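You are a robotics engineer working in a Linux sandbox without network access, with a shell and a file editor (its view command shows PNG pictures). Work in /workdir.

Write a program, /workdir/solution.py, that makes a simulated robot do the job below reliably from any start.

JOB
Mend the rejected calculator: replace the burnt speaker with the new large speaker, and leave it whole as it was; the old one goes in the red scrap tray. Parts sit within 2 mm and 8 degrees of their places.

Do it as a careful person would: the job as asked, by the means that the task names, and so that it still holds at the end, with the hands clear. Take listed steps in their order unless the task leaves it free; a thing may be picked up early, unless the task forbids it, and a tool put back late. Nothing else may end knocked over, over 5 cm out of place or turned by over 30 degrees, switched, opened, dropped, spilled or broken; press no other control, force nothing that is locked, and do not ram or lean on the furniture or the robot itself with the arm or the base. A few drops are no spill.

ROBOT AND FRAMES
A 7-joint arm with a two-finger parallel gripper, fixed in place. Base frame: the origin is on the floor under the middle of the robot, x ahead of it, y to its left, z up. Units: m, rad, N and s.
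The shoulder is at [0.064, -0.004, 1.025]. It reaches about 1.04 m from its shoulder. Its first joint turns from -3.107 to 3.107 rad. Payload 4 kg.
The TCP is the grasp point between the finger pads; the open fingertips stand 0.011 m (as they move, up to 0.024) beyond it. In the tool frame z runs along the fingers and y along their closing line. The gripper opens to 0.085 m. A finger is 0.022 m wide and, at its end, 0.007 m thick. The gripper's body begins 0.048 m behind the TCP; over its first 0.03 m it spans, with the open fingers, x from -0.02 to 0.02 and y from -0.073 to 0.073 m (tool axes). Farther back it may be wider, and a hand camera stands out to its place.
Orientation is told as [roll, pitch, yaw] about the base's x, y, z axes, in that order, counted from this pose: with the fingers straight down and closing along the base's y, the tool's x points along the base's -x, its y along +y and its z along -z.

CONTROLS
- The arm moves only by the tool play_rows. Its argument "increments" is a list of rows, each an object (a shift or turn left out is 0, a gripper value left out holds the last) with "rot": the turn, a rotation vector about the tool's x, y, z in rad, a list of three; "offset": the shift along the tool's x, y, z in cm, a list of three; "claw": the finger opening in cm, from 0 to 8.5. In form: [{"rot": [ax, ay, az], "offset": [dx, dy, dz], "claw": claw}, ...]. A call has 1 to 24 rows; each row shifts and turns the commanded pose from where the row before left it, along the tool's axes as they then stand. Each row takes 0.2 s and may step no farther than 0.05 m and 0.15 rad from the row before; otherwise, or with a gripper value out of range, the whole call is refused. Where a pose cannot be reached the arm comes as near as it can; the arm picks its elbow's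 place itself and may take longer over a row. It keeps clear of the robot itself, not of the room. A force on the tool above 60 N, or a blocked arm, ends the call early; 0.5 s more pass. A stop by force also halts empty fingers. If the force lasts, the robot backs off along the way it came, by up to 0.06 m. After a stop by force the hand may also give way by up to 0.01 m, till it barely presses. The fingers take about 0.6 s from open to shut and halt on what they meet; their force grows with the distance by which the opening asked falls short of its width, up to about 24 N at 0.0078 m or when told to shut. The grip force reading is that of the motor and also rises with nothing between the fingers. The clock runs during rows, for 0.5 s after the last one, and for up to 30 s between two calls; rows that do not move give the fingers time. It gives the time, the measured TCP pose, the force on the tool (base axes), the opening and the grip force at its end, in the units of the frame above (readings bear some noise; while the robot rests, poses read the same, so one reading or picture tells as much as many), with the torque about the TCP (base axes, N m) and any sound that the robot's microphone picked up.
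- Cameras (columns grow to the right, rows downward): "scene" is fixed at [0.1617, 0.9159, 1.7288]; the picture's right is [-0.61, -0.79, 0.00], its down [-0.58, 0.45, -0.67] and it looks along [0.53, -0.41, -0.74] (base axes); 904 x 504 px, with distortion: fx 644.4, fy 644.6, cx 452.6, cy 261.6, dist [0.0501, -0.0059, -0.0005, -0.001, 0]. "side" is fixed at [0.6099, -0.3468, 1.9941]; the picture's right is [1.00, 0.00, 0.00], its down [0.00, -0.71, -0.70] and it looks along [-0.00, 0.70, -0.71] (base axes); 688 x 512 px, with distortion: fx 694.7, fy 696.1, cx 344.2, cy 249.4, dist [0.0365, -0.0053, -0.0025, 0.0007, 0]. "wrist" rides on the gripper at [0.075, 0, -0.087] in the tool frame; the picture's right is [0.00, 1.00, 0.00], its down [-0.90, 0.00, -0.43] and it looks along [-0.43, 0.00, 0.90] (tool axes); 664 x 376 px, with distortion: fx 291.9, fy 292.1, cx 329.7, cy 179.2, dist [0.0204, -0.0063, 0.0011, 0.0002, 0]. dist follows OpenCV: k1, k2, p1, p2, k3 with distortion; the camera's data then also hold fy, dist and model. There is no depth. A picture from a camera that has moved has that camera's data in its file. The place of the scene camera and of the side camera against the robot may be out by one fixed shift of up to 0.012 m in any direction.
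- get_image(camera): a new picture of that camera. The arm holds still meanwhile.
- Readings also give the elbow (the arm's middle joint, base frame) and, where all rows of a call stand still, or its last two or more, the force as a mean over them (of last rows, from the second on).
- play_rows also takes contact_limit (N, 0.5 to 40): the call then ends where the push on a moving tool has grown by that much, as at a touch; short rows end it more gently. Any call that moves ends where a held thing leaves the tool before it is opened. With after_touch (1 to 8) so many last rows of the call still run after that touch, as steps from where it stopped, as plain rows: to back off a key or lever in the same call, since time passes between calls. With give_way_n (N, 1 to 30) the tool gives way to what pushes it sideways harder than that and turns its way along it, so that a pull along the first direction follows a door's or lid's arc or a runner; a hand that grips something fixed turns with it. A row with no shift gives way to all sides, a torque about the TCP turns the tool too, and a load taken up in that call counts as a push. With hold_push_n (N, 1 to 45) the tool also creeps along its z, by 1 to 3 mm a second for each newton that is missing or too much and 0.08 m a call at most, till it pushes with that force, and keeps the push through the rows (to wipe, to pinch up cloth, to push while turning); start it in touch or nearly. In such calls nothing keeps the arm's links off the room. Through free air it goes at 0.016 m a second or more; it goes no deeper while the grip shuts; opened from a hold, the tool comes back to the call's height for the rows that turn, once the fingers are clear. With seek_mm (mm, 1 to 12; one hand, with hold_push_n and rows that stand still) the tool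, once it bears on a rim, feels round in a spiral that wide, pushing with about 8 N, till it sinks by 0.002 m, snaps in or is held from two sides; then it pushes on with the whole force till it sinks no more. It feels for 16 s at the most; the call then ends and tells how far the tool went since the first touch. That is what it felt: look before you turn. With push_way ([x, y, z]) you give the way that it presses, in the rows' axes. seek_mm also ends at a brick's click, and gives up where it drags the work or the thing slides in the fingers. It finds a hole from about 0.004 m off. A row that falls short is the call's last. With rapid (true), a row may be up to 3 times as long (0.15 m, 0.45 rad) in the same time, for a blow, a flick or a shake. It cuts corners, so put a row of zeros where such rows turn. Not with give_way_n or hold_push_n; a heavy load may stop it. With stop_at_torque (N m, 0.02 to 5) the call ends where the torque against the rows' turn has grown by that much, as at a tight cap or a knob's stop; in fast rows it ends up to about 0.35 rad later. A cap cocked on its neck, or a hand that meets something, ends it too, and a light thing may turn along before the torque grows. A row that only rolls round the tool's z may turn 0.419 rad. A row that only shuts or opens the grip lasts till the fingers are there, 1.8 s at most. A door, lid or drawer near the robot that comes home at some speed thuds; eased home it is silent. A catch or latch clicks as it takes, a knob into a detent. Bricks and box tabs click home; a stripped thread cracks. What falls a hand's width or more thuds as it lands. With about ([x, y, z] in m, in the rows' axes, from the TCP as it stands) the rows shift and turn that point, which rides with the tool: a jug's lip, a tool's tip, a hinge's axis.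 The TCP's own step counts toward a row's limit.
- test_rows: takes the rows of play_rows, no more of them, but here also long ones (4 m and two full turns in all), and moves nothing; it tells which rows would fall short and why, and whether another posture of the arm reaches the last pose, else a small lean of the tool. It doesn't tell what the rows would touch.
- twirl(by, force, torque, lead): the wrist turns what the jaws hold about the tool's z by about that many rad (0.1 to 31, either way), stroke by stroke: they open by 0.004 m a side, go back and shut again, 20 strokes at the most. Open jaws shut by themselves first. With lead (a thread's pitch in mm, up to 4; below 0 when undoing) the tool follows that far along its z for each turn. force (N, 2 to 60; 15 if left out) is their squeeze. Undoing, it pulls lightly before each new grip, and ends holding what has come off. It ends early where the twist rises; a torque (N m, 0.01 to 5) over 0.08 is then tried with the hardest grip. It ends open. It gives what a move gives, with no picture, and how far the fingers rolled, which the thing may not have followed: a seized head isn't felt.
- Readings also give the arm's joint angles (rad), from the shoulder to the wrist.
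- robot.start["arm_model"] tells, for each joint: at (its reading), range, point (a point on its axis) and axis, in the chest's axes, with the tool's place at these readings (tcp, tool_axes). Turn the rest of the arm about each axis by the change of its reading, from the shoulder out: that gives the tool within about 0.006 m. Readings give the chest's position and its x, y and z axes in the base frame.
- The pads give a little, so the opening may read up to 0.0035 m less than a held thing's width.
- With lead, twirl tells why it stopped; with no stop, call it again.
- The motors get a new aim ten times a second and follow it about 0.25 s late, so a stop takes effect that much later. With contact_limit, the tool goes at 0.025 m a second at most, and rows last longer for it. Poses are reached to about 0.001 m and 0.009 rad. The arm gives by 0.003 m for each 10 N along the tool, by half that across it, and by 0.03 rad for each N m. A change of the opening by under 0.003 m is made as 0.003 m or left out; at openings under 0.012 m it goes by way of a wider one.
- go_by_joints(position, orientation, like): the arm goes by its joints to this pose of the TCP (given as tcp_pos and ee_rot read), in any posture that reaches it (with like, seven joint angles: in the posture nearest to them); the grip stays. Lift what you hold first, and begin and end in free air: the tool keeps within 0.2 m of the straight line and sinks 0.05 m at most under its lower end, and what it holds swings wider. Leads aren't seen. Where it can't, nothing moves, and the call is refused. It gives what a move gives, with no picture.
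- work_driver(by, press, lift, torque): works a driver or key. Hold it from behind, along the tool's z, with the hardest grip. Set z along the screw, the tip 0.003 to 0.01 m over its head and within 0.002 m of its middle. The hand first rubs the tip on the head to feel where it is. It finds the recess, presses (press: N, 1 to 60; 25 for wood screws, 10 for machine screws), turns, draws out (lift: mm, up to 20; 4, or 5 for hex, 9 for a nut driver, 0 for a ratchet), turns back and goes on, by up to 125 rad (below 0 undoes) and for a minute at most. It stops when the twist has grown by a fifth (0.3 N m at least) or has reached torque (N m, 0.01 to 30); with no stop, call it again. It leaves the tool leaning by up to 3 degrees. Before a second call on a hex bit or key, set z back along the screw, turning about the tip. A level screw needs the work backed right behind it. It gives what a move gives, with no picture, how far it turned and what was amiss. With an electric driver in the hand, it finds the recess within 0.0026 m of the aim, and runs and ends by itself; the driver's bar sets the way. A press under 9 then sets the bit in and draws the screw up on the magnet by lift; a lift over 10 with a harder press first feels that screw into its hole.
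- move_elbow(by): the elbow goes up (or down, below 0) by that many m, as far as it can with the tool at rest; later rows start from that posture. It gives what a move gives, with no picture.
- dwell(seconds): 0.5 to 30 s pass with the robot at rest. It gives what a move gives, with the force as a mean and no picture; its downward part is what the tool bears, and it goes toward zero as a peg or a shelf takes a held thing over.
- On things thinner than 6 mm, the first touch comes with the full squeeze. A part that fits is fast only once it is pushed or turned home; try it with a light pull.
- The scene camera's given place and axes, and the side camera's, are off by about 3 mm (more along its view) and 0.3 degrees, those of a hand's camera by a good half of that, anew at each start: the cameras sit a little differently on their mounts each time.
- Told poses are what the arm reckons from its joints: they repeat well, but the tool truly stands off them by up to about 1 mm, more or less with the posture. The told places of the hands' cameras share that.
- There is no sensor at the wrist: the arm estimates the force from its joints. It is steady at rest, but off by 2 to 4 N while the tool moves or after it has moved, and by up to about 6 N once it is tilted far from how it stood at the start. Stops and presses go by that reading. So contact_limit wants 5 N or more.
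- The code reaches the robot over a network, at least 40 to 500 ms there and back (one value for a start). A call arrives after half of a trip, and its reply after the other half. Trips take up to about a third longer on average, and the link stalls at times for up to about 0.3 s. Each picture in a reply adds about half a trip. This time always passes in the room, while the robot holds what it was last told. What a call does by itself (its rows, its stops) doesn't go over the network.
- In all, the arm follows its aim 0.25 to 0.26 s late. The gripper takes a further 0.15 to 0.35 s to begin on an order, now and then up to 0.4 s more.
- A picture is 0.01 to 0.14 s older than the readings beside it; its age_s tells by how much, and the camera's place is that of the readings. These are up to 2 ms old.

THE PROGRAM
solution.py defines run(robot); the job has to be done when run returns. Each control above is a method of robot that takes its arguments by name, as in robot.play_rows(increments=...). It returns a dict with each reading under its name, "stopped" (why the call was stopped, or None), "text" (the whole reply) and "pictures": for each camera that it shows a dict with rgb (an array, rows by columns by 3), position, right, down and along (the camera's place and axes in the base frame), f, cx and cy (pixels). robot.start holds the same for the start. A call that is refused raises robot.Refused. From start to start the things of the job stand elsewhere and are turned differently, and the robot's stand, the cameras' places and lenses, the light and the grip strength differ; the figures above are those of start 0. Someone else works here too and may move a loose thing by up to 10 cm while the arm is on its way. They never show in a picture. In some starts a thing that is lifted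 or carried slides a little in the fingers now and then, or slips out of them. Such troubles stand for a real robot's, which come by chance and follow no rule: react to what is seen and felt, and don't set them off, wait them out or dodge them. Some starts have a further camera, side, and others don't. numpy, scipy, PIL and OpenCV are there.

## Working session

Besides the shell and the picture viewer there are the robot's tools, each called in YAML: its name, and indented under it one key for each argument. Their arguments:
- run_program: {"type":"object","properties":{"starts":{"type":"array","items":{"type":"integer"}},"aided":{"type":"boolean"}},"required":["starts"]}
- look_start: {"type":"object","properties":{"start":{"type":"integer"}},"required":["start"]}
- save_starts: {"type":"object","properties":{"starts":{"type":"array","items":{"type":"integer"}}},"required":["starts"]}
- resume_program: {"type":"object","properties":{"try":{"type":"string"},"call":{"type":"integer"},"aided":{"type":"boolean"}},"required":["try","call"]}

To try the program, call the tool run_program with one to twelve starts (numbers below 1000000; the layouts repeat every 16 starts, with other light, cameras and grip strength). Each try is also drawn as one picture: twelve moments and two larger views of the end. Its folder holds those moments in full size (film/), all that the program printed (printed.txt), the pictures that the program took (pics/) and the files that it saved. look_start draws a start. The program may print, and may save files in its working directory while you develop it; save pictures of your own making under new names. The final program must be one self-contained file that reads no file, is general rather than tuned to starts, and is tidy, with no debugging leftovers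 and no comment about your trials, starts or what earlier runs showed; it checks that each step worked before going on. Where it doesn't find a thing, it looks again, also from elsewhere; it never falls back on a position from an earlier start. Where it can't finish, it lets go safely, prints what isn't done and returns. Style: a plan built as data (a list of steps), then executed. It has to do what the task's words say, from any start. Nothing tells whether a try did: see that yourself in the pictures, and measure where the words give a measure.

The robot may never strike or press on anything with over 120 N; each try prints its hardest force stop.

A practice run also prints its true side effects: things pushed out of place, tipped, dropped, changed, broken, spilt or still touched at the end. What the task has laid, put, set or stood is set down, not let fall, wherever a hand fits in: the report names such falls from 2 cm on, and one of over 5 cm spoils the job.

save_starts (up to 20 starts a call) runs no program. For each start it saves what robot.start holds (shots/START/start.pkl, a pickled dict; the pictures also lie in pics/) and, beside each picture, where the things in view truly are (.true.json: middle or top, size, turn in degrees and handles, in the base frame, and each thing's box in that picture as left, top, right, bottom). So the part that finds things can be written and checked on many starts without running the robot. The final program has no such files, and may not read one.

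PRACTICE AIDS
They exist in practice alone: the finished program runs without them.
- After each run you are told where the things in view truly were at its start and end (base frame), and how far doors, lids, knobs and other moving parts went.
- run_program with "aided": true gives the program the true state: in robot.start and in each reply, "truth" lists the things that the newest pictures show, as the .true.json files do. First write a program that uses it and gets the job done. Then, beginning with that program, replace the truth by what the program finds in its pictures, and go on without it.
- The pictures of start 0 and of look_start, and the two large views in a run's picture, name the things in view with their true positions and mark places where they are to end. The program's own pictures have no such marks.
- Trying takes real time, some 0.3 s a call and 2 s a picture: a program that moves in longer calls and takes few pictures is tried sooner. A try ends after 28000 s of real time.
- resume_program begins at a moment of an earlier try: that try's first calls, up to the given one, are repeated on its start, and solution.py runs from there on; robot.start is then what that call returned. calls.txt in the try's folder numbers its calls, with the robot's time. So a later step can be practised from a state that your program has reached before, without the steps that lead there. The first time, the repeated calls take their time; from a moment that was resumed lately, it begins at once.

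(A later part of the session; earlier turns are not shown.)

run_program:
  starts: [2,5]
  aided: true

```text
start 2: the program ran to its end; ended at 139 s after 115 calls; force stops 0; side effects: none; picture: runs/024_start2/film.png
truly, at the start (base frame, m): large speaker middle [0.486, 0.338, 0.767], turned 91.0 degrees; service hatch middle [0.428, 0.485, 0.804], turned -45.0 degrees; red scrap tray top [0.597, 0.293, 0.764], turned -54.0 degrees; rejected calculator middle [0.428, 0.485, 0.783], turned -45.0 degrees
truly, at the end (base frame, m): large speaker middle [0.486, 0.338, 0.767], turned 91.0 degrees; speaker retainer middle [0.336, 0.655, 0.765], turned 135.0 degrees; voice board middle [0.212, 0.628, 0.765], turned -135.0 degrees; service hatch middle [0.274, 0.571, 0.768], turned -135.0 degrees; burnt speaker middle [0.428, 0.485, 0.777], turned -45.0 degrees; red scrap tray top [0.597, 0.293, 0.764], turned -54.0 degrees; rejected calculator middle [0.428, 0.485, 0.783], turned -45.0 degrees; desk fan vanes middle [0.466, 0.878, 1.025], turned to 0.0 degrees (shut 0.0, open 180.0); desk fan speed dial middle [0.437, 0.873, 0.807], turned to 0.0 degrees (shut 0.0, open 120.0); desk fan middle [0.506, 0.885, 0.959], turned -80.0 degrees; red reject bin middle [0.106, 0.813, 0.822], turned -45.0 degrees; marker pen middle [0.608, 0.608, 0.769], turned -39.0 degrees; cross screwdriver middle [0.657, 0.658, 0.775], turned -49.0 degrees; pliers middle [0.71, 0.708, 0.768], turned -37.0 degrees; hand brush middle [0.665, 0.453, 0.799], turned -42.0 degrees
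truly, parts that move: desk fan vanes turns from 0 (shut) to 180 (open) degrees: 0 at the start, 0 to 0 on the way, 0 at the end; desk fan speed dial turns from 0 (shut) to 120 (open) degrees: 0 at the start, 0 to 0 on the way, 0 at the end; top drawer unit drawer slides from 0 (shut) to 455 (open) mm: 0 at the start, 0 to 0 on the way, 0 at the end
Stopped, because there is no free place on the bench. Not done: flip retainer; topple burnt; lay the burnt speaker in the scrap tray; topple new; put the new speaker in; put the retainer back; put the voice board back; put the hatch back; take the hand away.
calls 115 pics 24 t 139 cpu 5

start 5: the program ran to its end; ended at 447 s after 341 calls; force stops 0; side effects: hand brush tipped; hand brush on the floor; hand brush was pushed out of place; hand brush was dropped, not set down; picture: runs/024_start5/film.png
truly, at the start (base frame, m): large speaker middle [0.434, 0.295, 0.767], turned 1.0 degrees; service hatch middle [0.392, 0.449, 0.804], turned -45.0 degrees; red scrap tray top [0.567, 0.235, 0.764], turned -27.0 degrees; red reject bin middle [0.07, 0.778, 0.822], turned -45.0 degrees; rejected calculator middle [0.392, 0.449, 0.783], turned -45.0 degrees
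truly, at the end (base frame, m): large speaker middle [0.444, 0.28, 0.767], turned -46.0 degrees; speaker retainer middle [0.284, 0.648, 0.765], turned -135.0 degrees; voice board middle [0.178, 0.591, 0.765], turned -135.0 degrees; service hatch middle [0.239, 0.535, 0.768], turned -135.0 degrees; burnt speaker middle [0.567, 0.235, 0.771], turned 153.0 degrees; red scrap tray top [0.567, 0.235, 0.764], turned -27.0 degrees; scrap tray middle [0.567, 0.235, 0.772], turned -27.0 degrees; rejected calculator middle [0.392, 0.449, 0.783], turned -45.0 degrees; marker pen middle [0.573, 0.573, 0.769], turned -39.0 degrees; cross screwdriver middle [0.622, 0.622, 0.775], turned -49.0 degrees
truly, parts that move: desk fan vanes turns from 0 (shut) to 180 (open) degrees: 0 at the start, 0 to 0 on the way, 0 at the end; desk fan speed dial turns from 0 (shut) to 120 (open) degrees: 0 at the start, 0 to 0 on the way, 0 at the end; top drawer unit drawer slides from 0 (shut) to 455 (open) mm: 0 at the start, 0 to 0 on the way, 0 at the end
flip retainer: the retainer is not where it was
lay the burnt speaker in the scrap tray: the burnt speaker is not where it was
topple new: out of reach, approached as far as the arm can
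put the new speaker in: the new speaker has to be taken afresh
put the new speaker in: out of reach, approached as far as the arm can
put the new speaker in: out of reach, approached as far as the arm can
put the new speaker in: out of reach, approached as far as the arm can
put the new speaker in: out of reach, approached as far as the arm can
put the new speaker in: out of reach, approached as far as the arm can
put the new speaker in: out of reach, approached as far as the arm can
put the new speaker in: out of reach, approached as far as the arm can
put the new speaker in: out of reach, approached as far as the arm can
put the new speaker in: out of reach, approached as far as the arm can
put the new speaker in: out of reach, approached as far as the arm can
put the new speaker in: out of reach, approached as far as the arm can
put the new speaker in: out of reach, approached as far as the arm can
put the new speaker in: out of reach, approached as far as the arm can
Stopped, because every attempt failed. Not done: put the new speaker in; put the retainer back; put the voice board back; put the hatch back; take the hand away.
calls 341 pics 66 t 447 cpu 10
```

```bash
cd /workdir; ls dev runs | head -150; cat dev/build.sh; cat dev/p1_geometry.py dev/p2_models.py dev/p3_vision.py
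```

```text
dev:
aided.py
build.sh
cal.pkl
data.py
dsum.py
e1.py
e2.py
e3.py
e4.py
e5.py
e6.py
e7.py
e8.py
e9.py
geo.py
harness.py
inhand.py
lib.py
mont.py
old
p1_geometry.py
p2_models.py
p3_vision.py
p4_bench.py
p5_arm.py
p6_job.py
p7_plan.py
summ.py
t1.py
t10.py
t11.py
t12.py
t13.py
t14.py
t15.py
t16.py
t17.py
t18.py
t19.py
t2.py
t20.py
t21.py
t22.py
t23.py
t24.py
t25.py
t26.py
t27.py
t28.py
t29.py
t3.py
t30.py
t31.py
t32.py
t33.py
t34.py
t4.py
t5.py
t6.py
t7.py
t8.py
t9.py
window.py
x_drop.py
x_flip.py
x_small.py
x_turn.py
x_unlatch.py
xlib.py

runs:
002_start0
003_start0
004_start0
005_start0
006_start0
007_start0
008_start0
009_start0
010_start0
011_start0
012_start1
012_start10
012_start11
012_start12
012_start15
012_start7
014_start10
014_start15
014_start2
014_start3
014_start4
014_start8
015_start13
015_start14
015_start16
015_start17
015_start27
015_start5
015_start6
015_start9
016_start1
017_start100
017_start101
017_start102
017_start103
017_start104
017_start105
018_start101
018_start103
019_start100
019_start101
019_start106
019_start107
019_start108
019_start109
020_start110
020_start111
020_start112
020_start113
020_start114
020_start115
020_start116
020_start117
020_start118
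020_start119
020_start120
020_start121
021_start113
021_start118
022_start113
022_start118
023_start0
023_start1
023_start2
023_start3
023_start4
023_start5
024_start2
024_start5
#!/bin/bash
cd /workdir/dev; cat p[0-9]_*.py > ../solution.py
for f in "$@"; do cat $f >> ../solution.py; done
python3 -c "import ast;ast.parse(open('/workdir/solution.py').read())" && wc -l ../solution.py
"""Replace the burnt speaker of the rejected calculator with the new large one.

Things are found by fitting edge models of them to the pictures. Poses are 4x4 matrices in
the base frame unless a name says otherwise; lengths are in metres, angles in radians.
"""
import re
from contextlib import suppress
from dataclasses import dataclass
from itertools import product
from typing import Callable

import cv2
import numpy as np
from numpy.linalg import inv, norm
from scipy.ndimage import gaussian_filter
from scipy.spatial.transform import Rotation

MM = 0.001
DEG = np.pi / 180
UP = np.array([0.0, 0.0, 1.0])


class Unfinished(Exception):
    """The job cannot go on."""


class Retry(Exception):
    """A step has not worked, but may if it is begun again."""


class Moved(Retry):
    """A thing has turned up in another place than the one that the hand was making for."""


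class Dropped(Retry):
    """A part has slipped out of the fingers at the given pose."""

    def __init__(self, part, pose):
        super().__init__(f"the {part.name} slipped out of the fingers")
        self.part, self.pose = part, pose


# ---------------------------------------------------------------- poses

def motion(shift=(0, 0, 0), turn=(0, 0, 0)):
    pose = np.eye(4)
    pose[:3, :3] = Rotation.from_rotvec(np.array(turn, float)).as_matrix()
    pose[:3, 3] = shift
    return pose


def upright(position, yaw):
    return motion(position, (0, 0, yaw))


def twisted(pose, twist):
    """The pose shifted and turned along its own axes."""
    return pose @ motion(twist[:3], twist[3:6])


def raised(pose, by):
    return motion(by * UP) @ pose


def at_height(pose, z):
    return raised(pose, z - pose[2, 3])


def carry(pose, points):
    return points @ pose[:3, :3].T + pose[:3, 3]


def yaw_of(pose):
    return np.arctan2(pose[1, 0] - pose[0, 1], pose[0, 0] + pose[1, 1])


def turn_of(pose):
    return Rotation.from_matrix(pose[:3, :3]).as_rotvec()


def spun(pose, angle):
    return pose @ upright((0, 0, 0), angle)


def lean_of(pose):
    """The turn about a level axis that is left once the yaw is taken out."""
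    return turn_of(spun(pose, -yaw_of(pose)))


def spun_towards(pose, yaw, period):
    """Of the poses that lie whole periods apart, the one nearest to the yaw."""
    return spun(pose, period * round(wrapped(yaw - yaw_of(pose)) / period))


def tipped(pose, turn):
    """The pose turned where it stands, about the base's axes."""
    return motion(pose[:3, 3], turn) @ motion(turn=turn_of(pose))


def flat_distance(a, b):
    return np.hypot(*(a[:2, 3] - b[:2, 3]))


def distance(a, b):
    return norm(a[:3, 3] - b[:3, 3])


def wrapped(angle, period=2 * np.pi):
    return (angle + period / 2) % period - period / 2


# ---------------------------------------------------------------- what the things look like

# Colour channels in which the inside of an outline is brighter than its outside.
LIGHT = np.array([1, 1, 1]) / 3
DARK = -LIGHT
GREEN = np.array([-0.2, 1.0, -0.8])
RED = np.array([1.0, -1, 0])
BROWN = np.array([1.0, -0.3, -0.7])
SILVER = np.array([0.6, -0.2, 0.4])

# Ranges of (red - green) / (red + green).
GREENISH, GREYISH, BROWNISH, REDDISH, ANY_TINT = (-1, -0.03), (-0.1, 0.1), (0.12, 0.4), (0.3, 1), (-1, 1)

# Plates that stand in for the gripper's outline (tool frame): x, z from, z to, and y from and
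# to, counted outwards from a finger's pad.
GRIPPER_SHAPE = np.array([
    (12, -18, 25, -1, 9), (0, -18, 25, -1, 9), (-12, -18, 25, -1, 9),
    (6, -22, 10, 0, 16), (0, -22, 10, 0, 16),
    (12, -80, -15, -2, 22), (10, -80, -27, -2, 44), (10, -80, -36, -2, 90),
    (20, -200, -56, -80, 80)]) * MM


def box(length, width, z, channel, centre=(0, 0), step=2.5, facing=UP):
    """Edge samples round a level rectangle (mm): rows of point, inward, channel and facing.

    A sample can be seen from the side that its facing points to."""
    rows = []
    for inward, depth, side in (((1, 0), length, width), ((-1, 0), length, width),
                                ((0, 1), width, length), ((0, -1), width, length)):
        inward = np.array(inward)
        count = max(1, round(side / step))
        for along in ((np.arange(count) + 0.5) / count - 0.5) * side:
            point = centre - depth / 2 * inward + along * inward[::-1]
            rows.append([*point, z, *inward, 0, *channel, *facing])
    return np.array(rows)


def ring(diameter, z, channel, centre=(0, 0), step=2.0):
    angles = np.linspace(0, 2 * np.pi, round(np.pi * diameter / step), endpoint=False)
    return np.array([[*(centre + diameter / 2 * out), z, *-out, 0, *channel, *UP]
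                     for out in np.stack([np.cos(angles), np.sin(angles)], 1)])


def disc(diameter, low, high, channel):
    """A thick disc shows its upper edge on the far side, and a lower one on the near side."""
    far, near = ring(diameter, high, channel), ring(diameter, low, channel)
    far[:, 9:], near[:, 9:] = far[:, 3:6], -near[:, 3:6]
    return [far, near]


def turned(outline, angle):
    rows = outline.reshape(-1, 4, 3).copy()
    rows[:, (0, 1, 3)] = carry(upright((0, 0, 0), angle), rows[:, (0, 1, 3)])
    return rows.reshape(-1, 12)


def speaker_windows(channel):
    """The eight windows in a speaker's flange; the magnet hides those behind it."""
    window = box(4.5, 4.5, 4, channel, (13.3, 0), step=4, facing=(10, 0, 4.5))
    return [turned(window, k * np.pi / 4) for k in range(8)]


def burnt_cross():
    arm = box(6, 2.4, 14.3, 1.7 * RED, (4.6, 0), step=2)
    arm = arm[arm[:, 3] <= 0]
    return [turned(arm, (k + 0.5) * np.pi / 2) for k in range(4)]


def case_outline():
    """Along the fixture's walls the rim only counts where it hides the gap between the two."""
    rows = box(150.2, 125.2, 0, DARK, step=3)
    walled = np.abs(rows[:, :2]).min(axis=1) < 49
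    rows[walled, 9:] = rows[walled, 3:6] - 0.1 * UP
    return rows


def tray_outline():
    """The rim without its rounded corners."""
    rows = box(111, 91, 25, RED, step=4)
    return rows[(np.abs(rows[:, :2]) < (46, 36)).any(axis=1)]


def blocks(*rows):
    """A body that is its own mirror image along x and y, as rows of x from, x to, y from, y to and top (mm)."""
    rows = np.array(rows) * MM
    rows[:, (0, 2)] = np.where(rows[:, (0, 2)] > 0, rows[:, (0, 2)], -np.inf)
    return rows


class Model:
    """The edges of a thing that looks the same again after a turn by `period`.

    `tint` is the range of its redness just inside the first outline."""

    def __init__(self, period, tint, *outlines):
        points, self.inward, self.channels, self.facing = np.split(np.concatenate(outlines), 4, axis=1)
        self.points = points * MM
        self.tangents = np.cross(UP, self.inward)
        self.period, self.tint = period, tint
        self.surface = (self.points + 2 * MM * self.inward)[:len(outlines[0])]
        self.radius = np.hypot(*self.points[:, :2].T).max()

    def faces(self, eye):
        return np.sum((eye - self.points) * self.facing, axis=1) > 0

    def layers(self):
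        """The samples grouped by height and channel."""
        keys = np.column_stack([np.round(self.points[:, 2] / (2 * MM)), self.channels])
        return [np.all(keys == key, axis=1) for key in np.unique(keys, axis=0)]


class Underside:
    """The plain face of a speaker: its rim, and the bounds of its colour's ratios red-green and green-blue."""

    def __init__(self, lowest, highest, *channels):
        self.lowest, self.highest = lowest, highest
        self.models = [Model(2 * np.pi, ANY_TINT, ring(35.8, 0, channel)) for channel in channels]

    def has_colour(self, colours):
        ratios = -np.diff(colours) / (colours[..., :2] + colours[..., 1:] + 1)
        return np.all((ratios > self.lowest) & (ratios < self.highest), axis=-1)


@dataclass(eq=False)
class Thing:
    """Something on the bench; its pose is that of the middle of its foot."""
    name: str
    size: tuple
    blocks: np.ndarray
    model: Model

    @property
    def room(self):
        return np.array(self.size[:2])


@dataclass(eq=False)
class Part(Thing):
    depth: float        # of its seat below the top of the case
    entry: float        # height over the seat at which it meets its pins or rim
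    snug: float         # below this height over the seat it has passed them
    latches: bool
    grip_height: float  # of the fingertips over its foot
    fine_model: Model = None
    underside: Underside = None

    @property
    def handle(self):
        """Length and width of its last block, which is the one to take it by."""
        return 2 * self.blocks[-1, (1, 3)]

    @property
    def opening(self):
        return self.handle[1] + SLACKS[0]

    @property
    def room(self):
        """Its outline together with the open fingers."""
        return np.maximum(self.size[:2], (0, self.opening + 0.018))

    @property
    def is_round(self):
        return self.size[0] == self.size[1]


# The case's pose is that of the middle of its top, with the reject label towards -y.
CASE_EDGES = [case_outline(), box(80, 17, 0.6, LIGHT, (0, -50), step=2)]
CASE = Model(2 * np.pi, ANY_TINT, *CASE_EDGES)
SHUT_CASE = Model(2 * np.pi, ANY_TINT, *CASE_EDGES, box(108.8, 70.8, -0.1, LIGHT, step=3))
CASE_HEIGHT = 0.040      # over the bench, in its fixture
FIXTURE_SIZE = (0.210, 0.165)
TRAY_FLOOR = 0.004

SLACKS = (0.011, 0.006)  # by which the fingers open wider than a part: as a rule, and where room is short

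# The bench, the fixture's plate and walls, and the case's floor, walls and pins.
CASE_BLOCKS = blocks(
    (0, 900, 0, 900, -40), (0, 100, 0, 75, -35), (76, 88, 0, 40, -7), (0, 50, 63, 76, -7),
    (0, 75, 0, 63, -30), (52, 75, 0, 63, 0), (0, 75, 34, 63, 0), (25, 47, 0, 4, -8))
SPEAKER_BLOCKS = blocks((0, 17, 0, 17, 4), (0, 9, 0, 9, 14))
RETAINER_HOLES = [ring(5, 10.7, DARK, (x, 0), step=1) for x in (-28.5, 28.5)]

TRAY = Thing(
    "scrap tray", (0.110, 0.090, 0.025), blocks((0, 55, 0, 45, 4), (50, 56, 0, 46, 25), (0, 56, 40, 46, 25)),
    Model(np.pi, REDDISH, tray_outline()))
HATCH = Part(
    "hatch", (0.109, 0.071, 0.016), blocks((0, 55, 0, 36, 4), (0, 25, 0, 6, 16)),
    Model(np.pi, GREYISH, box(108.8, 70.8, 3.9, LIGHT), box(49, 11, 16, LIGHT, step=6)),
    depth=0.004, entry=0.004, snug=0.0017, latches=True, grip_height=0.0048)
BOARD = Part(
    "voice board", (0.098, 0.036, 0.010), blocks((0, 49, 0, 18, 3), (0, 16, 0, 8, 10)),
    Model(np.pi, GREENISH, box(97.9, 35.6, 2.2, GREEN), box(31.8, 15.6, 10, SILVER, step=4),
          *(box(3.1, 3.9, 2.6, BROWN, (x, y), step=4) for x in range(-30, 31, 6) for y in (-14.1, 14.1)),
          *(box(10.6, 8.4, 3, -GREEN, (x, 0), step=4) for x in (-27, 27)),
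          *(ring(5.3, 2.5, -GREEN, (x, 0)) for x in (-43.1, 43.1))),
    depth=0.014, entry=0.008, snug=0.0038, latches=True, grip_height=0.0038)
RETAINER = Part(
    "retainer", (0.068, 0.028, 0.010), blocks((0, 34, 0, 14, 10)),
    Model(np.pi, GREYISH, box(68.1, 27.8, 10.3, LIGHT, step=2), ring(20.2, 10.5, DARK), *RETAINER_HOLES),
    depth=0.026, entry=0.010, snug=0.0038, latches=True, grip_height=0.0023,
    fine_model=Model(np.pi, ANY_TINT, *RETAINER_HOLES))
BURNT_SPEAKER = Part(
    "burnt speaker", (0.036, 0.036, 0.014), SPEAKER_BLOCKS,
    Model(np.pi / 2, BROWNISH, ring(17.8, 14, BROWN, step=1.5), *burnt_cross(), *speaker_windows(DARK)),
    depth=0.030, entry=0.005, snug=0.0015, latches=False, grip_height=0.0048,
    underside=Underside((0.05, 0.07), (0.3, 0.25), BROWN, -RED))
NEW_SPEAKER = Part(
    "new speaker", (0.036, 0.036, 0.014), SPEAKER_BLOCKS,
    Model(np.pi / 4, GREENISH, *disc(35.8, 3, 3.8, GREEN), ring(17.6, 14, SILVER), *speaker_windows(-GREEN)),
    depth=0.030, entry=0.005, snug=0.0015, latches=False, grip_height=0.0048,
    fine_model=Model(np.pi / 4, ANY_TINT, ring(35.8, 3.9, GREEN), *speaker_windows(-GREEN)),
    underside=Underside((-1, 0.14), (-0.3, 0.5), GREEN))


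# ---------------------------------------------------------------- pictures

GAMMA = 2.2             # edges are located in linear light, where blur does not shift them
FAINT_EDGE = 3.0        # grey levels per pixel

# How far a thing is likely to be from a guess, along and about its own axes.
LEVEL = (0.005, 0.005, 1e-5, 1e-4, 1e-4, 0.2)
ANY_HEIGHT = (0.02, 0.02, 0.03, 1e-4, 1e-4, 0.1)
ASKEW = (0.005, 0.005, 0.01, 0.2, 0.2, 0.2)
TUMBLED = (0.01, 0.01, 0.01, 0.5, 0.5, 1e-4)
IN_FIXTURE = (0.002, 0.002, 0.002, 1e-4, 1e-4, 0.02)
AS_GRIPPED = (0.002, 0.001, 1e-5, 0.002, 1e-4, 0.02)
SLID = (0.004, 0.001, 0.004, 0.002, 0.1, 0.02)


@dataclass
class Sighting:
    pose: np.ndarray
    match: float        # share of the visible edges that lie where the model has them
    seen: float         # share of the model's edges that are in view

    @property
    def score(self):
        return self.match * min(1.0, self.seen / 0.5)

    @property
    def plausible(self):
        return self.score > 0.5

    @property
    def sure(self):
        return self.score > 0.68


class View:
    """One picture with its camera's pose; for the hand camera also the tool's, and its opening."""

    def __init__(self, picture, camera, tool=None, opening=0.0):
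        self.rgb = cv2.GaussianBlur((picture["rgb"] / np.float32(255)) ** GAMMA, (0, 0), 0.7)
        self.focal = np.array([picture["f"], picture.get("fy", picture["f"])])
        self.centre = np.array([picture["cx"], picture["cy"]])
        self.distortion = picture.get("dist", (0, 0, 0, 0, 0))
        self.camera, self.tool, self.opening = camera, tool, opening

    def pixels(self, local):
        """Pixels of points given in the camera's axes."""
        k1, k2, p1, p2, k3 = self.distortion
        depth = np.maximum(local[..., 2], 1e-4)
        x, y = (np.clip(local[..., i] / depth, -1.6, 1.6) for i in (0, 1))
        r2 = x * x + y * y
        gain = 1 + r2 * (k1 + r2 * (k2 + r2 * k3))
        bent = np.stack([x * gain + 2 * p1 * x * y + p2 * (r2 + 2 * x * x),
                         y * gain + 2 * p2 * x * y + p1 * (r2 + 2 * y * y)], -1)
        return bent * self.focal + self.centre

    def shows(self, local, pixels):
        """Which points lie within the picture and not behind the gripper."""
        size = np.array(self.rgb.shape[1::-1])
        shown = (local[..., 2] > 0.02) & np.all((pixels > 3) & (pixels < size - 4), axis=-1)
        if self.tool is not None:
            to_tool = inv(self.tool) @ self.camera
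            shown &= ~behind_gripper(to_tool[:3, 3], carry(to_tool, local), self.opening)
        return shown

    def colours(self, pixels):
        flat = pixels.reshape(len(pixels), -1, 2).astype(np.float32)
        found = cv2.remap(self.rgb, flat, None, cv2.INTER_LINEAR, borderMode=cv2.BORDER_REPLICATE)
        return found.reshape(pixels.shape[:-1] + (3,))

    def sample(self, points):
        """The colours at points of the base frame, and which of them are in view."""
        local = carry(inv(self.camera), points)
        pixels = self.pixels(local)
        return 255 * self.colours(pixels) ** (1 / GAMMA), self.shows(local, pixels)

    def edges(self, model, placing, reach):
        """Search across each model edge, `reach` pixels to either side, for the picture's edge.

        Returns which samples are in view, and for each the edge's pixel, normal and strength."""
        local = carry(placing, model.points)
        pixels = self.pixels(local)
        tangent = self.pixels(carry(placing, model.points + 0.2 * MM * model.tangents)) - pixels
        inward = self.pixels(carry(placing, model.points + 0.2 * MM * model.inward)) - pixels
        tangent /= norm(tangent, axis=1, keepdims=True) + 1e-9
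        normal = tangent[:, ::-1] * (1, -1)
        normal *= np.sign(np.sum(normal * inward, axis=1, keepdims=True))
        shown = self.shows(local, pixels) & model.faces(inv(placing)[:3, 3])

        steps = np.arange(-reach - 1, reach + 1.01, 0.5)
        grid = (pixels[:, None, None] + steps[None, :, None, None] * normal[:, None, None]
                + np.array([-1.0, 0, 1])[None, None, :, None] * tangent[:, None, None])
        colours = self.colours(grid).mean(axis=2)
        to_grey_levels = 255 / GAMMA * (colours.mean(axis=(1, 2)) + 0.004) ** (1 / GAMMA - 1)
        profile = np.einsum("nsc,nc,n->ns", colours, model.channels, to_grey_levels)
        slope, steps = profile[:, 2:] - profile[:, :-2], steps[1:-1]
        left, mid, right = slope[:, :-2], slope[:, 1:-1], slope[:, 2:]
        peaks = np.where((mid >= left) & (mid > right), np.maximum(mid, 0), 0)
        best = np.argmax(peaks * np.exp(-0.5 * (steps[1:-1] / reach) ** 2), axis=1)
        left, mid, right, peak = (a[np.arange(len(best)), best] for a in (left, mid, right, peaks))
        offset = steps[1:-1][best] + 0.25 * (right - left) / np.maximum(2 * mid - left - right, 1e-6)
        strength = shown * peak ** 2 / (peak ** 2 + FAINT_EDGE ** 2)
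        return shown, pixels + np.where(peak > 0, offset, 0)[:, None] * normal, normal, strength


def camera_pose(picture):
    pose = motion(picture["position"])
    axes = np.array([picture["right"], picture["down"], picture["along"]]).T
    pose[:3, :3] = Rotation.from_matrix(axes).as_matrix()
    return pose


def behind_gripper(eye, points, opening):
    """Which points (tool frame) the fingers, their links or the palm hide from the eye."""
    hidden = np.zeros(points.shape[:-1], bool)
    for x, near, far, inner, outer in GRIPPER_SHAPE:
        with np.errstate(divide="ignore", invalid="ignore"):
            share = (x - eye[0]) / (points[..., 0] - eye[0])
            y = np.abs(eye[1] + share * (points[..., 1] - eye[1])) - opening / 2
            z = eye[2] + share * (points[..., 2] - eye[2])
        hidden |= (share > 0) & (share < 1.02) & (z > near) & (z < far) & (y > inner) & (y < outer)
    return hidden


def adjust(model, views, placing, spread, reaches):
    """Find the parameters for which placing(parameters, view) lays the model on its edges.

    `spread` tells how far each parameter is likely to be from zero."""
    spread = np.array(spread, float)
    values = np.zeros(len(spread))
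    for reach in reaches:
        found = [view.edges(model, placing(values, view), reach) for view in views]
        strength = np.concatenate([edges[3] for edges in found])

        def gaps(trial):
            return np.concatenate([
                np.sum((view.pixels(carry(placing(trial, view), model.points)) - pixels) * normal, axis=1)
                for view, (_, pixels, normal, _) in zip(views, found)])

        gap = gaps(values)
        slopes = np.stack([(gaps(values + step) - gap) / 1e-5 for step in 1e-5 * np.eye(len(values))], 1)
        step = np.zeros(len(values))
        for width in (reach, reach / 2, reach / 3, reach / 3):
            weight = strength / (1 + ((gap + slopes @ step) / width) ** 2) ** 2
            step = -np.linalg.solve(slopes.T * weight @ slopes + np.diag(spread ** -2),
                                    slopes.T * weight @ gap + values * spread ** -2)
        values += step
    shown = np.concatenate([edges[0] for edges in found])
    match = np.sum(strength * (np.abs(gaps(values)) < 1.0)) / max(shown.sum(), 1)
    return values, match, shown.mean()


def has_tint(model, view, pose):
    colours, shown = view.sample(carry(pose, model.surface))
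    red, green, _ = colours[shown].T
    return shown.any() and model.tint[0] <= np.median((red - green) / (red + green + 1)) <= model.tint[1]


def fit(model, view, guess, spread, reaches=(8, 6, 4, 3, 2, 2)):
    """Refine a guessed pose against a view."""
    to_camera = inv(view.camera)
    twist, match, seen = adjust(model, [view], lambda trial, _: to_camera @ twisted(guess, trial), spread, reaches)
    pose = twisted(guess, twist)
    return Sighting(pose, match * has_tint(model, view, pose), seen)


def best_of(sightings, margin=0.0):
    """The best sighting; the first one unless another beats it by the margin."""
    best = max(sightings, key=lambda sighting: sighting.score)
    return best if best.score > sightings[0].score + margin else sightings[0]


def settle(model, view, guess, supports):
    """Fit a thing as resting level at one of the heights, unless it clearly lies otherwise."""
    def resting(pose):
        z = min(supports, key=lambda support: abs(support - pose[2, 3]))
        eye, ray = view.camera[:3, 3], pose[:3, 3] - view.camera[:3, 3]
        return fit(model, view, upright(eye + ray * (z - eye[2]) / ray[2], yaw_of(pose)), LEVEL, (5, 4, 3, 2, 2))

    askew = fit(model, view, guess, ASKEW)
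    return best_of([best_of([resting(guess), resting(askew.pose)]), askew], margin=0.1)


def edge_field(view, points, channel):
    """The direction of the picture's edges on a grid of points, faint edges counting less."""
    colours, shown = view.sample(points)
    grey = cv2.GaussianBlur((colours @ channel).astype(np.float32), (0, 0), 0.8)
    field = np.dstack([cv2.Sobel(grey, -1, 1, 0), cv2.Sobel(grey, -1, 0, 1)]) / 8
    field /= norm(field, axis=2, keepdims=True) + FAINT_EDGE
    return field * cv2.erode(shown.astype(np.uint8), np.ones((3, 3)))[..., None]


def candidates(model, view, centre, span, z, count=3):
    """The likeliest upright poses at height z within `span` of the centre, with their scores."""
    cell = max(model.radius / 22, 1.2 * MM)
    rim = int(model.radius / cell) + 2
    ticks = cell * np.arange(-int(span / cell) - rim, int(span / cell) + rim + 1)
    grid = np.dstack([*np.meshgrid(ticks + centre[0], ticks + centre[1]), np.zeros((len(ticks),) * 2)])
    yaws = np.linspace(0, model.period, int(model.period * model.radius / (2 * cell)) + 1, endpoint=False)
    scores = np.zeros((len(yaws),) + (len(ticks) - 2 * rim,) * 2, np.float32)
    for layer in model.layers():
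        points, inward = model.points[layer], model.inward[layer]
        field = edge_field(view, grid + (z + points[:, 2].mean()) * UP, model.channels[layer][0])
        for score, yaw in zip(scores, yaws):
            turn = upright((0, 0, 0), yaw)
            columns, rows, _ = np.round(carry(turn, points) / cell).astype(int).T + rim
            template = np.zeros((2 * rim + 1, 2 * rim + 1, 2), np.float32)
            np.add.at(template, (rows, columns), carry(turn, inward)[:, :2] / len(model.points))
            score += cv2.matchTemplate(field, template, cv2.TM_CCORR)
    best, found = scores.max(axis=0), []
    for _ in range(count):
        row, column = np.unravel_index(best.argmax(), best.shape)
        yaw = yaws[scores[:, row, column].argmax()]
        found.append((best[row, column], upright(grid[row + rim, column + rim] + z * UP, yaw)))
        cv2.circle(best, (int(column), int(row)), rim // 2, -1, cv2.FILLED)
    return found


def find(model, view, centre, span, supports):
    """The best sighting of a thing within `span` of the centre."""
    found = [candidate for z in supports for candidate in candidates(model, view, centre, span, z)]
    found.sort(key=lambda candidate: -candidate[0])
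    return best_of([settle(model, view, pose, supports) for _, pose in found[:5]])


def find_shut_case(view, centre, span, z):
    return best_of([fit(SHUT_CASE, view, pose, ANY_HEIGHT) for _, pose in candidates(SHUT_CASE, view, centre, span, z)])


def find_underside(underside, views, near):
    """Find a speaker that lies on its back: as a blob of its colour in space, then as a disc in all views."""
    ticks = 0.004 * np.arange(-40, 41)
    grid = near + np.stack(np.meshgrid(ticks, ticks, 0.004 * np.arange(14)), -1)
    votes = sum(shown & underside.has_colour(colours) for colours, shown in (view.sample(grid) for view in views))
    blobs = gaussian_filter(votes ** 2.0, 1.5) - gaussian_filter(votes ** 2.0, (5, 5, 1.5))
    sightings = []
    for _ in range(3):
        middle = grid.reshape(-1, 3)[blobs.argmax()]
        blobs[norm(grid - middle, axis=-1) < 0.03] = -np.inf
        for model, slope, heading in product(underside.models, (10 * DEG, 50 * DEG), np.arange(6) * np.pi / 3):
            guess = upright(middle, heading) @ motion(turn=(0, slope, 0))
            twist, match, seen = adjust(model, views, lambda trial, view: inv(view.camera) @ twisted(guess, trial),
                                        TUMBLED, (12, 9, 6, 4, 3, 2))
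            sightings.append(Sighting(twisted(guess, twist), match, seen))
    return best_of(sightings)


def fit_in_fingers(part, view, guess):
    """Fit a held part as it was gripped, unless it has clearly slid along the pads or pitched."""
    slides = [(x, 0, z, 0, 0, 0) for x in (0, -0.004, 0.004) for z in (0, -0.005)]
    slides += [(0, 0, -0.002, 0, pitch, 0) for pitch in (-0.2, 0.2)]
    slid = best_of([fit(part.model, view, twisted(guess, slide), SLID) for slide in slides], margin=0.03)
    sighting = best_of([fit(part.model, view, guess, AS_GRIPPED), slid], margin=0.08)
    if part.fine_model is not None:
        fine = fit(part.fine_model, view, sighting.pose, SLID if sighting is slid else AS_GRIPPED, (3, 3, 2, 2))
        if fine.match > 0.5:
            sighting.pose = fine.pose
    return sighting
```

```bash
cd /workdir; cat dev/p4_bench.py dev/p5_arm.py
```

```text
# ---------------------------------------------------------------- the bench

# The hand's frame lies between the fingertips, with z up when they point down and the camera
# towards -x. A finger's back stands this far out from its pad at these heights.
FINGER_BACK = np.array([(0, 0), (7, 0), (8, 8), (12, 12), (14, 22), (22, 39), (44, 51)]) * MM
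PALM_POINTS = np.array([(x, y, 62) for x in (-20, 20) for y in range(-72, 73, 12)]
                       + [(42, y, z) for y in range(-40, 41, 20) for z in range(95, 171, 15)]
                       + [(x, y, 85) for x in range(-110, -29, 16) for y in range(-40, 41, 16)]) * MM
CLEARANCE = 0.0015


def tip_rise(opening):
    """The fingers swing on links, so they draw back as they open."""
    return (opening / 2 - 0.006) ** 2 / 0.106


def finger_points(grip):
    """Points on the underside of both fingers, in the hand's frame."""
    outwards = np.arange(0, FINGER_BACK[-1, 0], 2 * MM)
    heights = np.interp(outwards, *FINGER_BACK.T) + tip_rise(grip.width)
    return np.array([(x, side * (grip.opening / 2 + y), z) for x in np.linspace(-0.011, 0.011, 5)
                     for side in (-1, 1) for y, z in zip(outwards, heights)])


def depth_in(body, points):
    """How deep the deepest point lies in one of the body's blocks; below zero if all are outside."""
    x, y, z = np.abs(points[:, :1]), np.abs(points[:, 1:2]), points[:, 2:]
    x_from, x_to, y_from, y_to, top = body.T
    return np.min([x - x_from, x_to - x, y - y_from, y_to - y, top - z], axis=0).max()


@dataclass
class Grip:
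    """A way to take a part. Only a plain one serves to put it in."""
    hand: np.ndarray    # in the part's frame
    width: float
    opening: float
    oddness: float

    @property
    def plain(self):
        return self.oddness < 1


def grips_of(part):
    """The plain grip first, then the same from other sides, off the middle, higher up and less widely open."""
    grips = []
    turns = np.arange(0, 2 * np.pi, np.pi / 4 if part.is_round else np.pi / 2)
    for turn, share, lift, slack in product(turns, (0, -0.35, 0.35, -0.7, 0.7), (0, 0.0035), SLACKS):
        square = abs(wrapped(turn, part.model.period)) < DEG
        length, width = part.handle if square else part.handle[::-1]
        hand = upright((0, 0, part.grip_height + lift - tip_rise(width)), turn) @ motion((share * length / 2, 0, 0))
        oddness = ((not square or share != 0 or lift > 0) + abs(share) + 100 * lift + 0.5 * (slack < SLACKS[0])
                   + 0.4 * (turn > 0 and not part.is_round))
        grips.append(Grip(hand, width, width + slack, oddness))
    return grips


def turning_grips(width, height, sides):
    """Grips for a part that has to be turned on about y. Leaning forwards, the hand can turn it farther."""
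    return [Grip(upright(height * UP, 2 * np.pi * side / sides) @ motion(turn=(0, lean, 0)) @ motion(-tip_rise(width) * UP),
                 width, width + slack, 1 + (lean == 0) + 0.5 * (slack < SLACKS[0]))
            for side, lean, slack in product(range(sides), (-15 * DEG, 0), SLACKS)]


SPEAKER_FACE_DOWN = turning_grips(0.036, -0.007, sides=8)
SPEAKER_ON_EDGE = turning_grips(0.036, -0.007, sides=1)
RETAINER_FACE_DOWN = turning_grips(0.068, 0.0045, sides=2)
RETAINER_ON_EDGE = turning_grips(0.068, 0.010, sides=1)


class Bench:
    """A map of what is not bare mat round the calculator."""

    CELL = 0.004

    def __init__(self, case, views, places):
        self.frame = raised(case, -CASE_HEIGHT)
        ticks = self.CELL * np.arange(-110, 111)
        self.points = carry(self.frame, np.dstack([*np.meshgrid(ticks, ticks), np.zeros((len(ticks),) * 2)]))
        self.fixture = self.area(self.frame, FIXTURE_SIZE)
        known = self.area(self.frame, np.add(FIXTURE_SIZE, 0.03))
        surround = self.area(self.frame, np.add(FIXTURE_SIZE, 0.08)) & ~known
        for thing, pose in places.items():
            known |= self.area(pose, thing.room + 0.016 + thing.size[2])
        bare = self.like_the_mat(views, surround) | known
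        self.clutter = cv2.medianBlur((~bare).astype(np.uint8), 3) > 0

    def like_the_mat(self, views, surround):
        """The cells that some view shows in the hue of the mat round the fixture."""
        tints = []
        for view in views:
            colours, shown = view.sample(self.points)
            red, green, blue = np.moveaxis(colours, 2, 0)
            tints.append(shown * ((red - green) + 1j * ((red + green) / 2 - blue)) / (colours.mean(axis=2) + 10))
        tints = np.array(tints)
        samples = tints[(tints != 0) & surround]
        likeness = tints / (np.median(samples.real) + 1j * np.median(samples.imag))
        return np.any((np.abs(np.angle(likeness)) < 20 * DEG) & (np.abs(likeness) > 0.3), axis=0)

    def area(self, pose, size):
        """The cells under a rectangle round the pose."""
        local = carry(inv(upright(pose[:3, 3], yaw_of(pose))), self.points)
        return np.all(np.abs(local[..., :2]) < np.divide(size, 2), axis=2)

    def hand_area(self, hand):
        """The cells under the gripper's body and the camera."""
        return self.area(hand, (0.05, 0.15)) | self.area(hand @ motion((-0.07, 0, 0)), (0.09, 0.09))

    def taken(self, places):
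        return np.any([self.clutter, self.fixture, *(self.area(pose, thing.room) for thing, pose in places.items())],
                      axis=0)

    def block(self, pose, size):
        self.clutter |= self.area(pose, size)

    def cluttered(self, points):
        """The share of the points that lie over clutter."""
        middle = len(self.clutter) // 2
        columns, rows, _ = np.clip(np.round(carry(inv(self.frame), points) / self.CELL).astype(int), -middle, middle).T
        return self.clutter[rows + middle, columns + middle].mean()

    def crowding(self, hand, grip, places):
        """How much is in the way of the hand in this pose; a millimetre of overlap counts as one."""
        fingers, palm = carry(hand, finger_points(grip)), carry(hand, PALM_POINTS)
        bodies = [(CASE_BLOCKS, raised(self.frame, CASE_HEIGHT))] + [(thing.blocks, pose) for thing, pose in places.items()]
        overlap = max(depth_in(body, carry(inv(pose), np.vstack([fingers, palm]))) for body, pose in bodies)
        return max(overlap + CLEARANCE, 0) / MM + 3 * self.cluttered(fingers) + self.cluttered(palm)

    def free_spot(self, room, places, shoulder, reach):
        """A place with that much room: near the calculator and the robot, away from the tray, and open to the hand."""
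        def overlap(layer, area):
            return cv2.filter2D(layer.astype(np.float32), -1, (area / area.sum()).astype(np.float32))

        def away_from(point):
            return norm((self.points - point)[..., :2], axis=2)

        taken = self.taken(places)
        remoteness = away_from(self.frame[:3, 3]) + away_from(shoulder) - 0.6 * away_from(places[TRAY][:3, 3])
        options = []
        for turn, surcharge in ((-np.pi / 2, 0), (0, 0.05)):
            pose = spun(self.frame, turn)
            cost = (remoteness + surcharge + 0.7 * overlap(taken, self.area(pose, room + 0.05))
                    + overlap(self.clutter, self.hand_area(pose)))
            cost[(away_from(shoulder) > reach) | (overlap(taken, self.area(pose, room + 0.014)) > 1e-4)] = np.inf
            options.append((cost.min(), upright(self.points.reshape(-1, 3)[cost.argmin()], yaw_of(pose))))
        cost, spot = min(options, key=lambda option: option[0])
        if np.isinf(cost):
            raise Unfinished("there is no free place on the bench")
        return spot


# ---------------------------------------------------------------- the arm

TIP = 0.0237
HAND = motion((0, 0, TIP), (0, np.pi, 0))   # leads from the tool's frame to the hand's, and back

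SHOULDER = np.array([0.06, 0.0, 0.0])   # from the chest
ARM_LENGTH = 0.728                      # from the shoulder to the wrist, nearly stretched
HAND_LENGTH = 0.333                     # from the wrist to the fingertips
UPRIGHT_REACH = 0.712
WRIST_LIMIT = 2.75
WIDE_OPEN = 0.085
DRIFT = 0.003
TOUCH = 0.0025                          # the lag that counts as a touch
GUARD = 10.0                            # newtons at which a guarded move ends
ROW_TURN = 0.14
ROWS_PER_CALL = 24


class Arm:
    """Moves the hand, and keeps track of what it holds and of what has been heard."""

    def __init__(self, robot):
        self.robot = robot
        self.reading = robot.start
        self.shoulder = robot.start["chest position"] + np.array(robot.start["chest axes"]).T @ SHOULDER
        self.aim = self.pose
        self.told_mount = inv(self.pose @ HAND) @ camera_pose(robot.start["pictures"]["wrist"])
        self.mount = self.told_mount
        self.part = None
        self.grip = None
        self.held = None        # the part's pose in the hand's frame
        self.click = None       # the last sound of a latch: "pop" or "snap"

    @property
    def pose(self):
        turn = Rotation.from_euler("xyz", self.reading["ee_rot"]).as_rotvec()
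        return motion(self.reading["tcp_pos"], turn) @ motion(-TIP * UP)

    @property
    def lag(self):
        """How far the hand is held back above its aim; it pushes with about 1.4 N a millimetre."""
        return self.pose[2, 3] - self.aim[2, 3]

    def view(self, name, picture):
        if name != "wrist":
            return View(picture, camera_pose(picture))
        tool = camera_pose(picture) @ inv(self.told_mount)
        return View(picture, tool @ self.mount, tool, self.reading["opening"])

    def look(self, name="wrist"):
        return self.view(name, self.robot.get_image(camera=name)["pictures"][name])

    def bearing(self, pose):
        x, y, _ = pose[:3, 3] - self.shoulder
        return np.arctan2(y, x)

    def wrist_angle(self, hand):
        """About where the last joint stands with the hand in this pose."""
        return wrapped(np.pi + yaw_of(hand) - self.bearing(hand))

    def within_reach(self, hand):
        """The pose, with the fingers leaning outwards if the arm is too short for it as it is."""
        bearing = self.bearing(hand)
        for lean in np.arange(0, 45) * DEG:
            leaning = tipped(hand, lean * np.array([np.sin(bearing), -np.cos(bearing), 0]))
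            if norm(carry(leaning, HAND_LENGTH * UP) - self.shoulder) < ARM_LENGTH:
                return leaning
        raise Unfinished("a place is out of the arm's reach")

    def jump(self, target):
        """Go by the joints, into the elbow-up posture that all other moves count on."""
        target = self.within_reach(target)
        try:
            reading = self.robot.go_by_joints(
                position=carry(target, TIP * UP).tolist(),
                orientation=Rotation.from_matrix(target[:3, :3]).as_euler("xyz").tolist(),
                like=[self.bearing(target), 0.7, 0, 0.9, 0, 1.4, self.wrist_angle(target)])
        except self.robot.Refused:
            self.move(target, pause=1)
        else:
            self.note(reading, target)

    def move(self, target, step=0.04, pause=0, guarded=False):
        """Go in a straight line, turning the way that the last joint allows.

        Rows are relative, so the aim is a reckoning; a pause in free air takes out its drift."""
        start, target = self.aim, self.within_reach(target)
        shift, lean = target[:3, 3] - start[:3, 3], lean_of(target) - lean_of(start)
        spin = self.wrist_angle(target) - self.wrist_angle(start) + wrapped(self.bearing(target) - self.bearing(start))
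        count = max(1, int(np.ceil(max(norm(shift) / step, (abs(spin) + norm(lean)) / ROW_TURN) - 1e-6)))
        way = [tipped(upright(start[:3, 3] + share * shift, yaw_of(start) + share * spin), lean_of(start) + share * lean)
               for share in np.linspace(0, 1, count + 1)] + [target] * pause
        steps = [inv(before @ HAND) @ after @ HAND for before, after in zip(way, way[1:])]
        rows = [{"rot": turn_of(row).tolist(), "offset": (100 * row[:3, 3]).tolist()} for row in steps]
        limit = {"contact_limit": GUARD} if guarded else {}
        for first in range(0, len(rows), ROWS_PER_CALL):
            batch = rows[first:first + ROWS_PER_CALL]
            self.note(self.robot.play_rows(increments=batch, **limit), way[first + len(batch)])
        if pause and distance(self.pose, self.aim) < DRIFT:
            self.aim = motion((self.pose - self.aim)[:3, 3] / 2) @ self.aim

    def note(self, reading, aim):
        """Take in a call's reply, and complain if the call has not gone as asked."""
        self.reading, self.aim = reading, aim
        for click in re.findall("pop|snap", str(reading.get("heard", ""))):
            self.click = click
        halt = reading["stopped"] or next((key for key in reading if key.startswith("out of reach")), None)
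        if halt:
            self.aim = self.pose
        if self.part is not None and reading["opening"] < self.grip.width - 0.005:
            part, self.part = self.part, None
            raise Dropped(part, self.pose @ self.held)
        if halt:
            raise Retry(halt)

    def sink(self, z, lag=TOUCH):
        """Go down until the hand bears on something near height z; tells how much higher that is."""
        while self.lag < lag and self.aim[2, 3] > z - lag - 0.010:
            self.move(raised(self.aim, -0.004), step=0.002)
        return self.pose[2, 3] - z

    def relax(self):
        """Take the push off whatever the hand bears on."""
        self.move(at_height(self.aim, self.pose[2, 3] - 0.0005), step=0.01)

    def set_fingers(self, opening):
        self.part = None
        if abs(self.reading["opening"] - opening) > 0.002:
            self.note(self.robot.play_rows(increments=[{"claw": 100 * opening}]), self.aim)

    def shut_on(self, part, grip, pose):
        """The pads centre the part and square it up, but leave it free to slide and pitch."""
        self.set_fingers(0.0)
        if not -0.0035 < self.reading["opening"] - grip.width < 0.002:
            raise Retry(f"the fingers did not close on the {part.name}")
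        held = inv(self.pose) @ pose
        turn = wrapped(-yaw_of(grip.hand), part.model.period)
        self.part, self.grip = part, grip
        self.held = spun(motion(held[:3, 3] * (1, 0, 1), lean_of(held) * (0, 1, 0)), turn)
```

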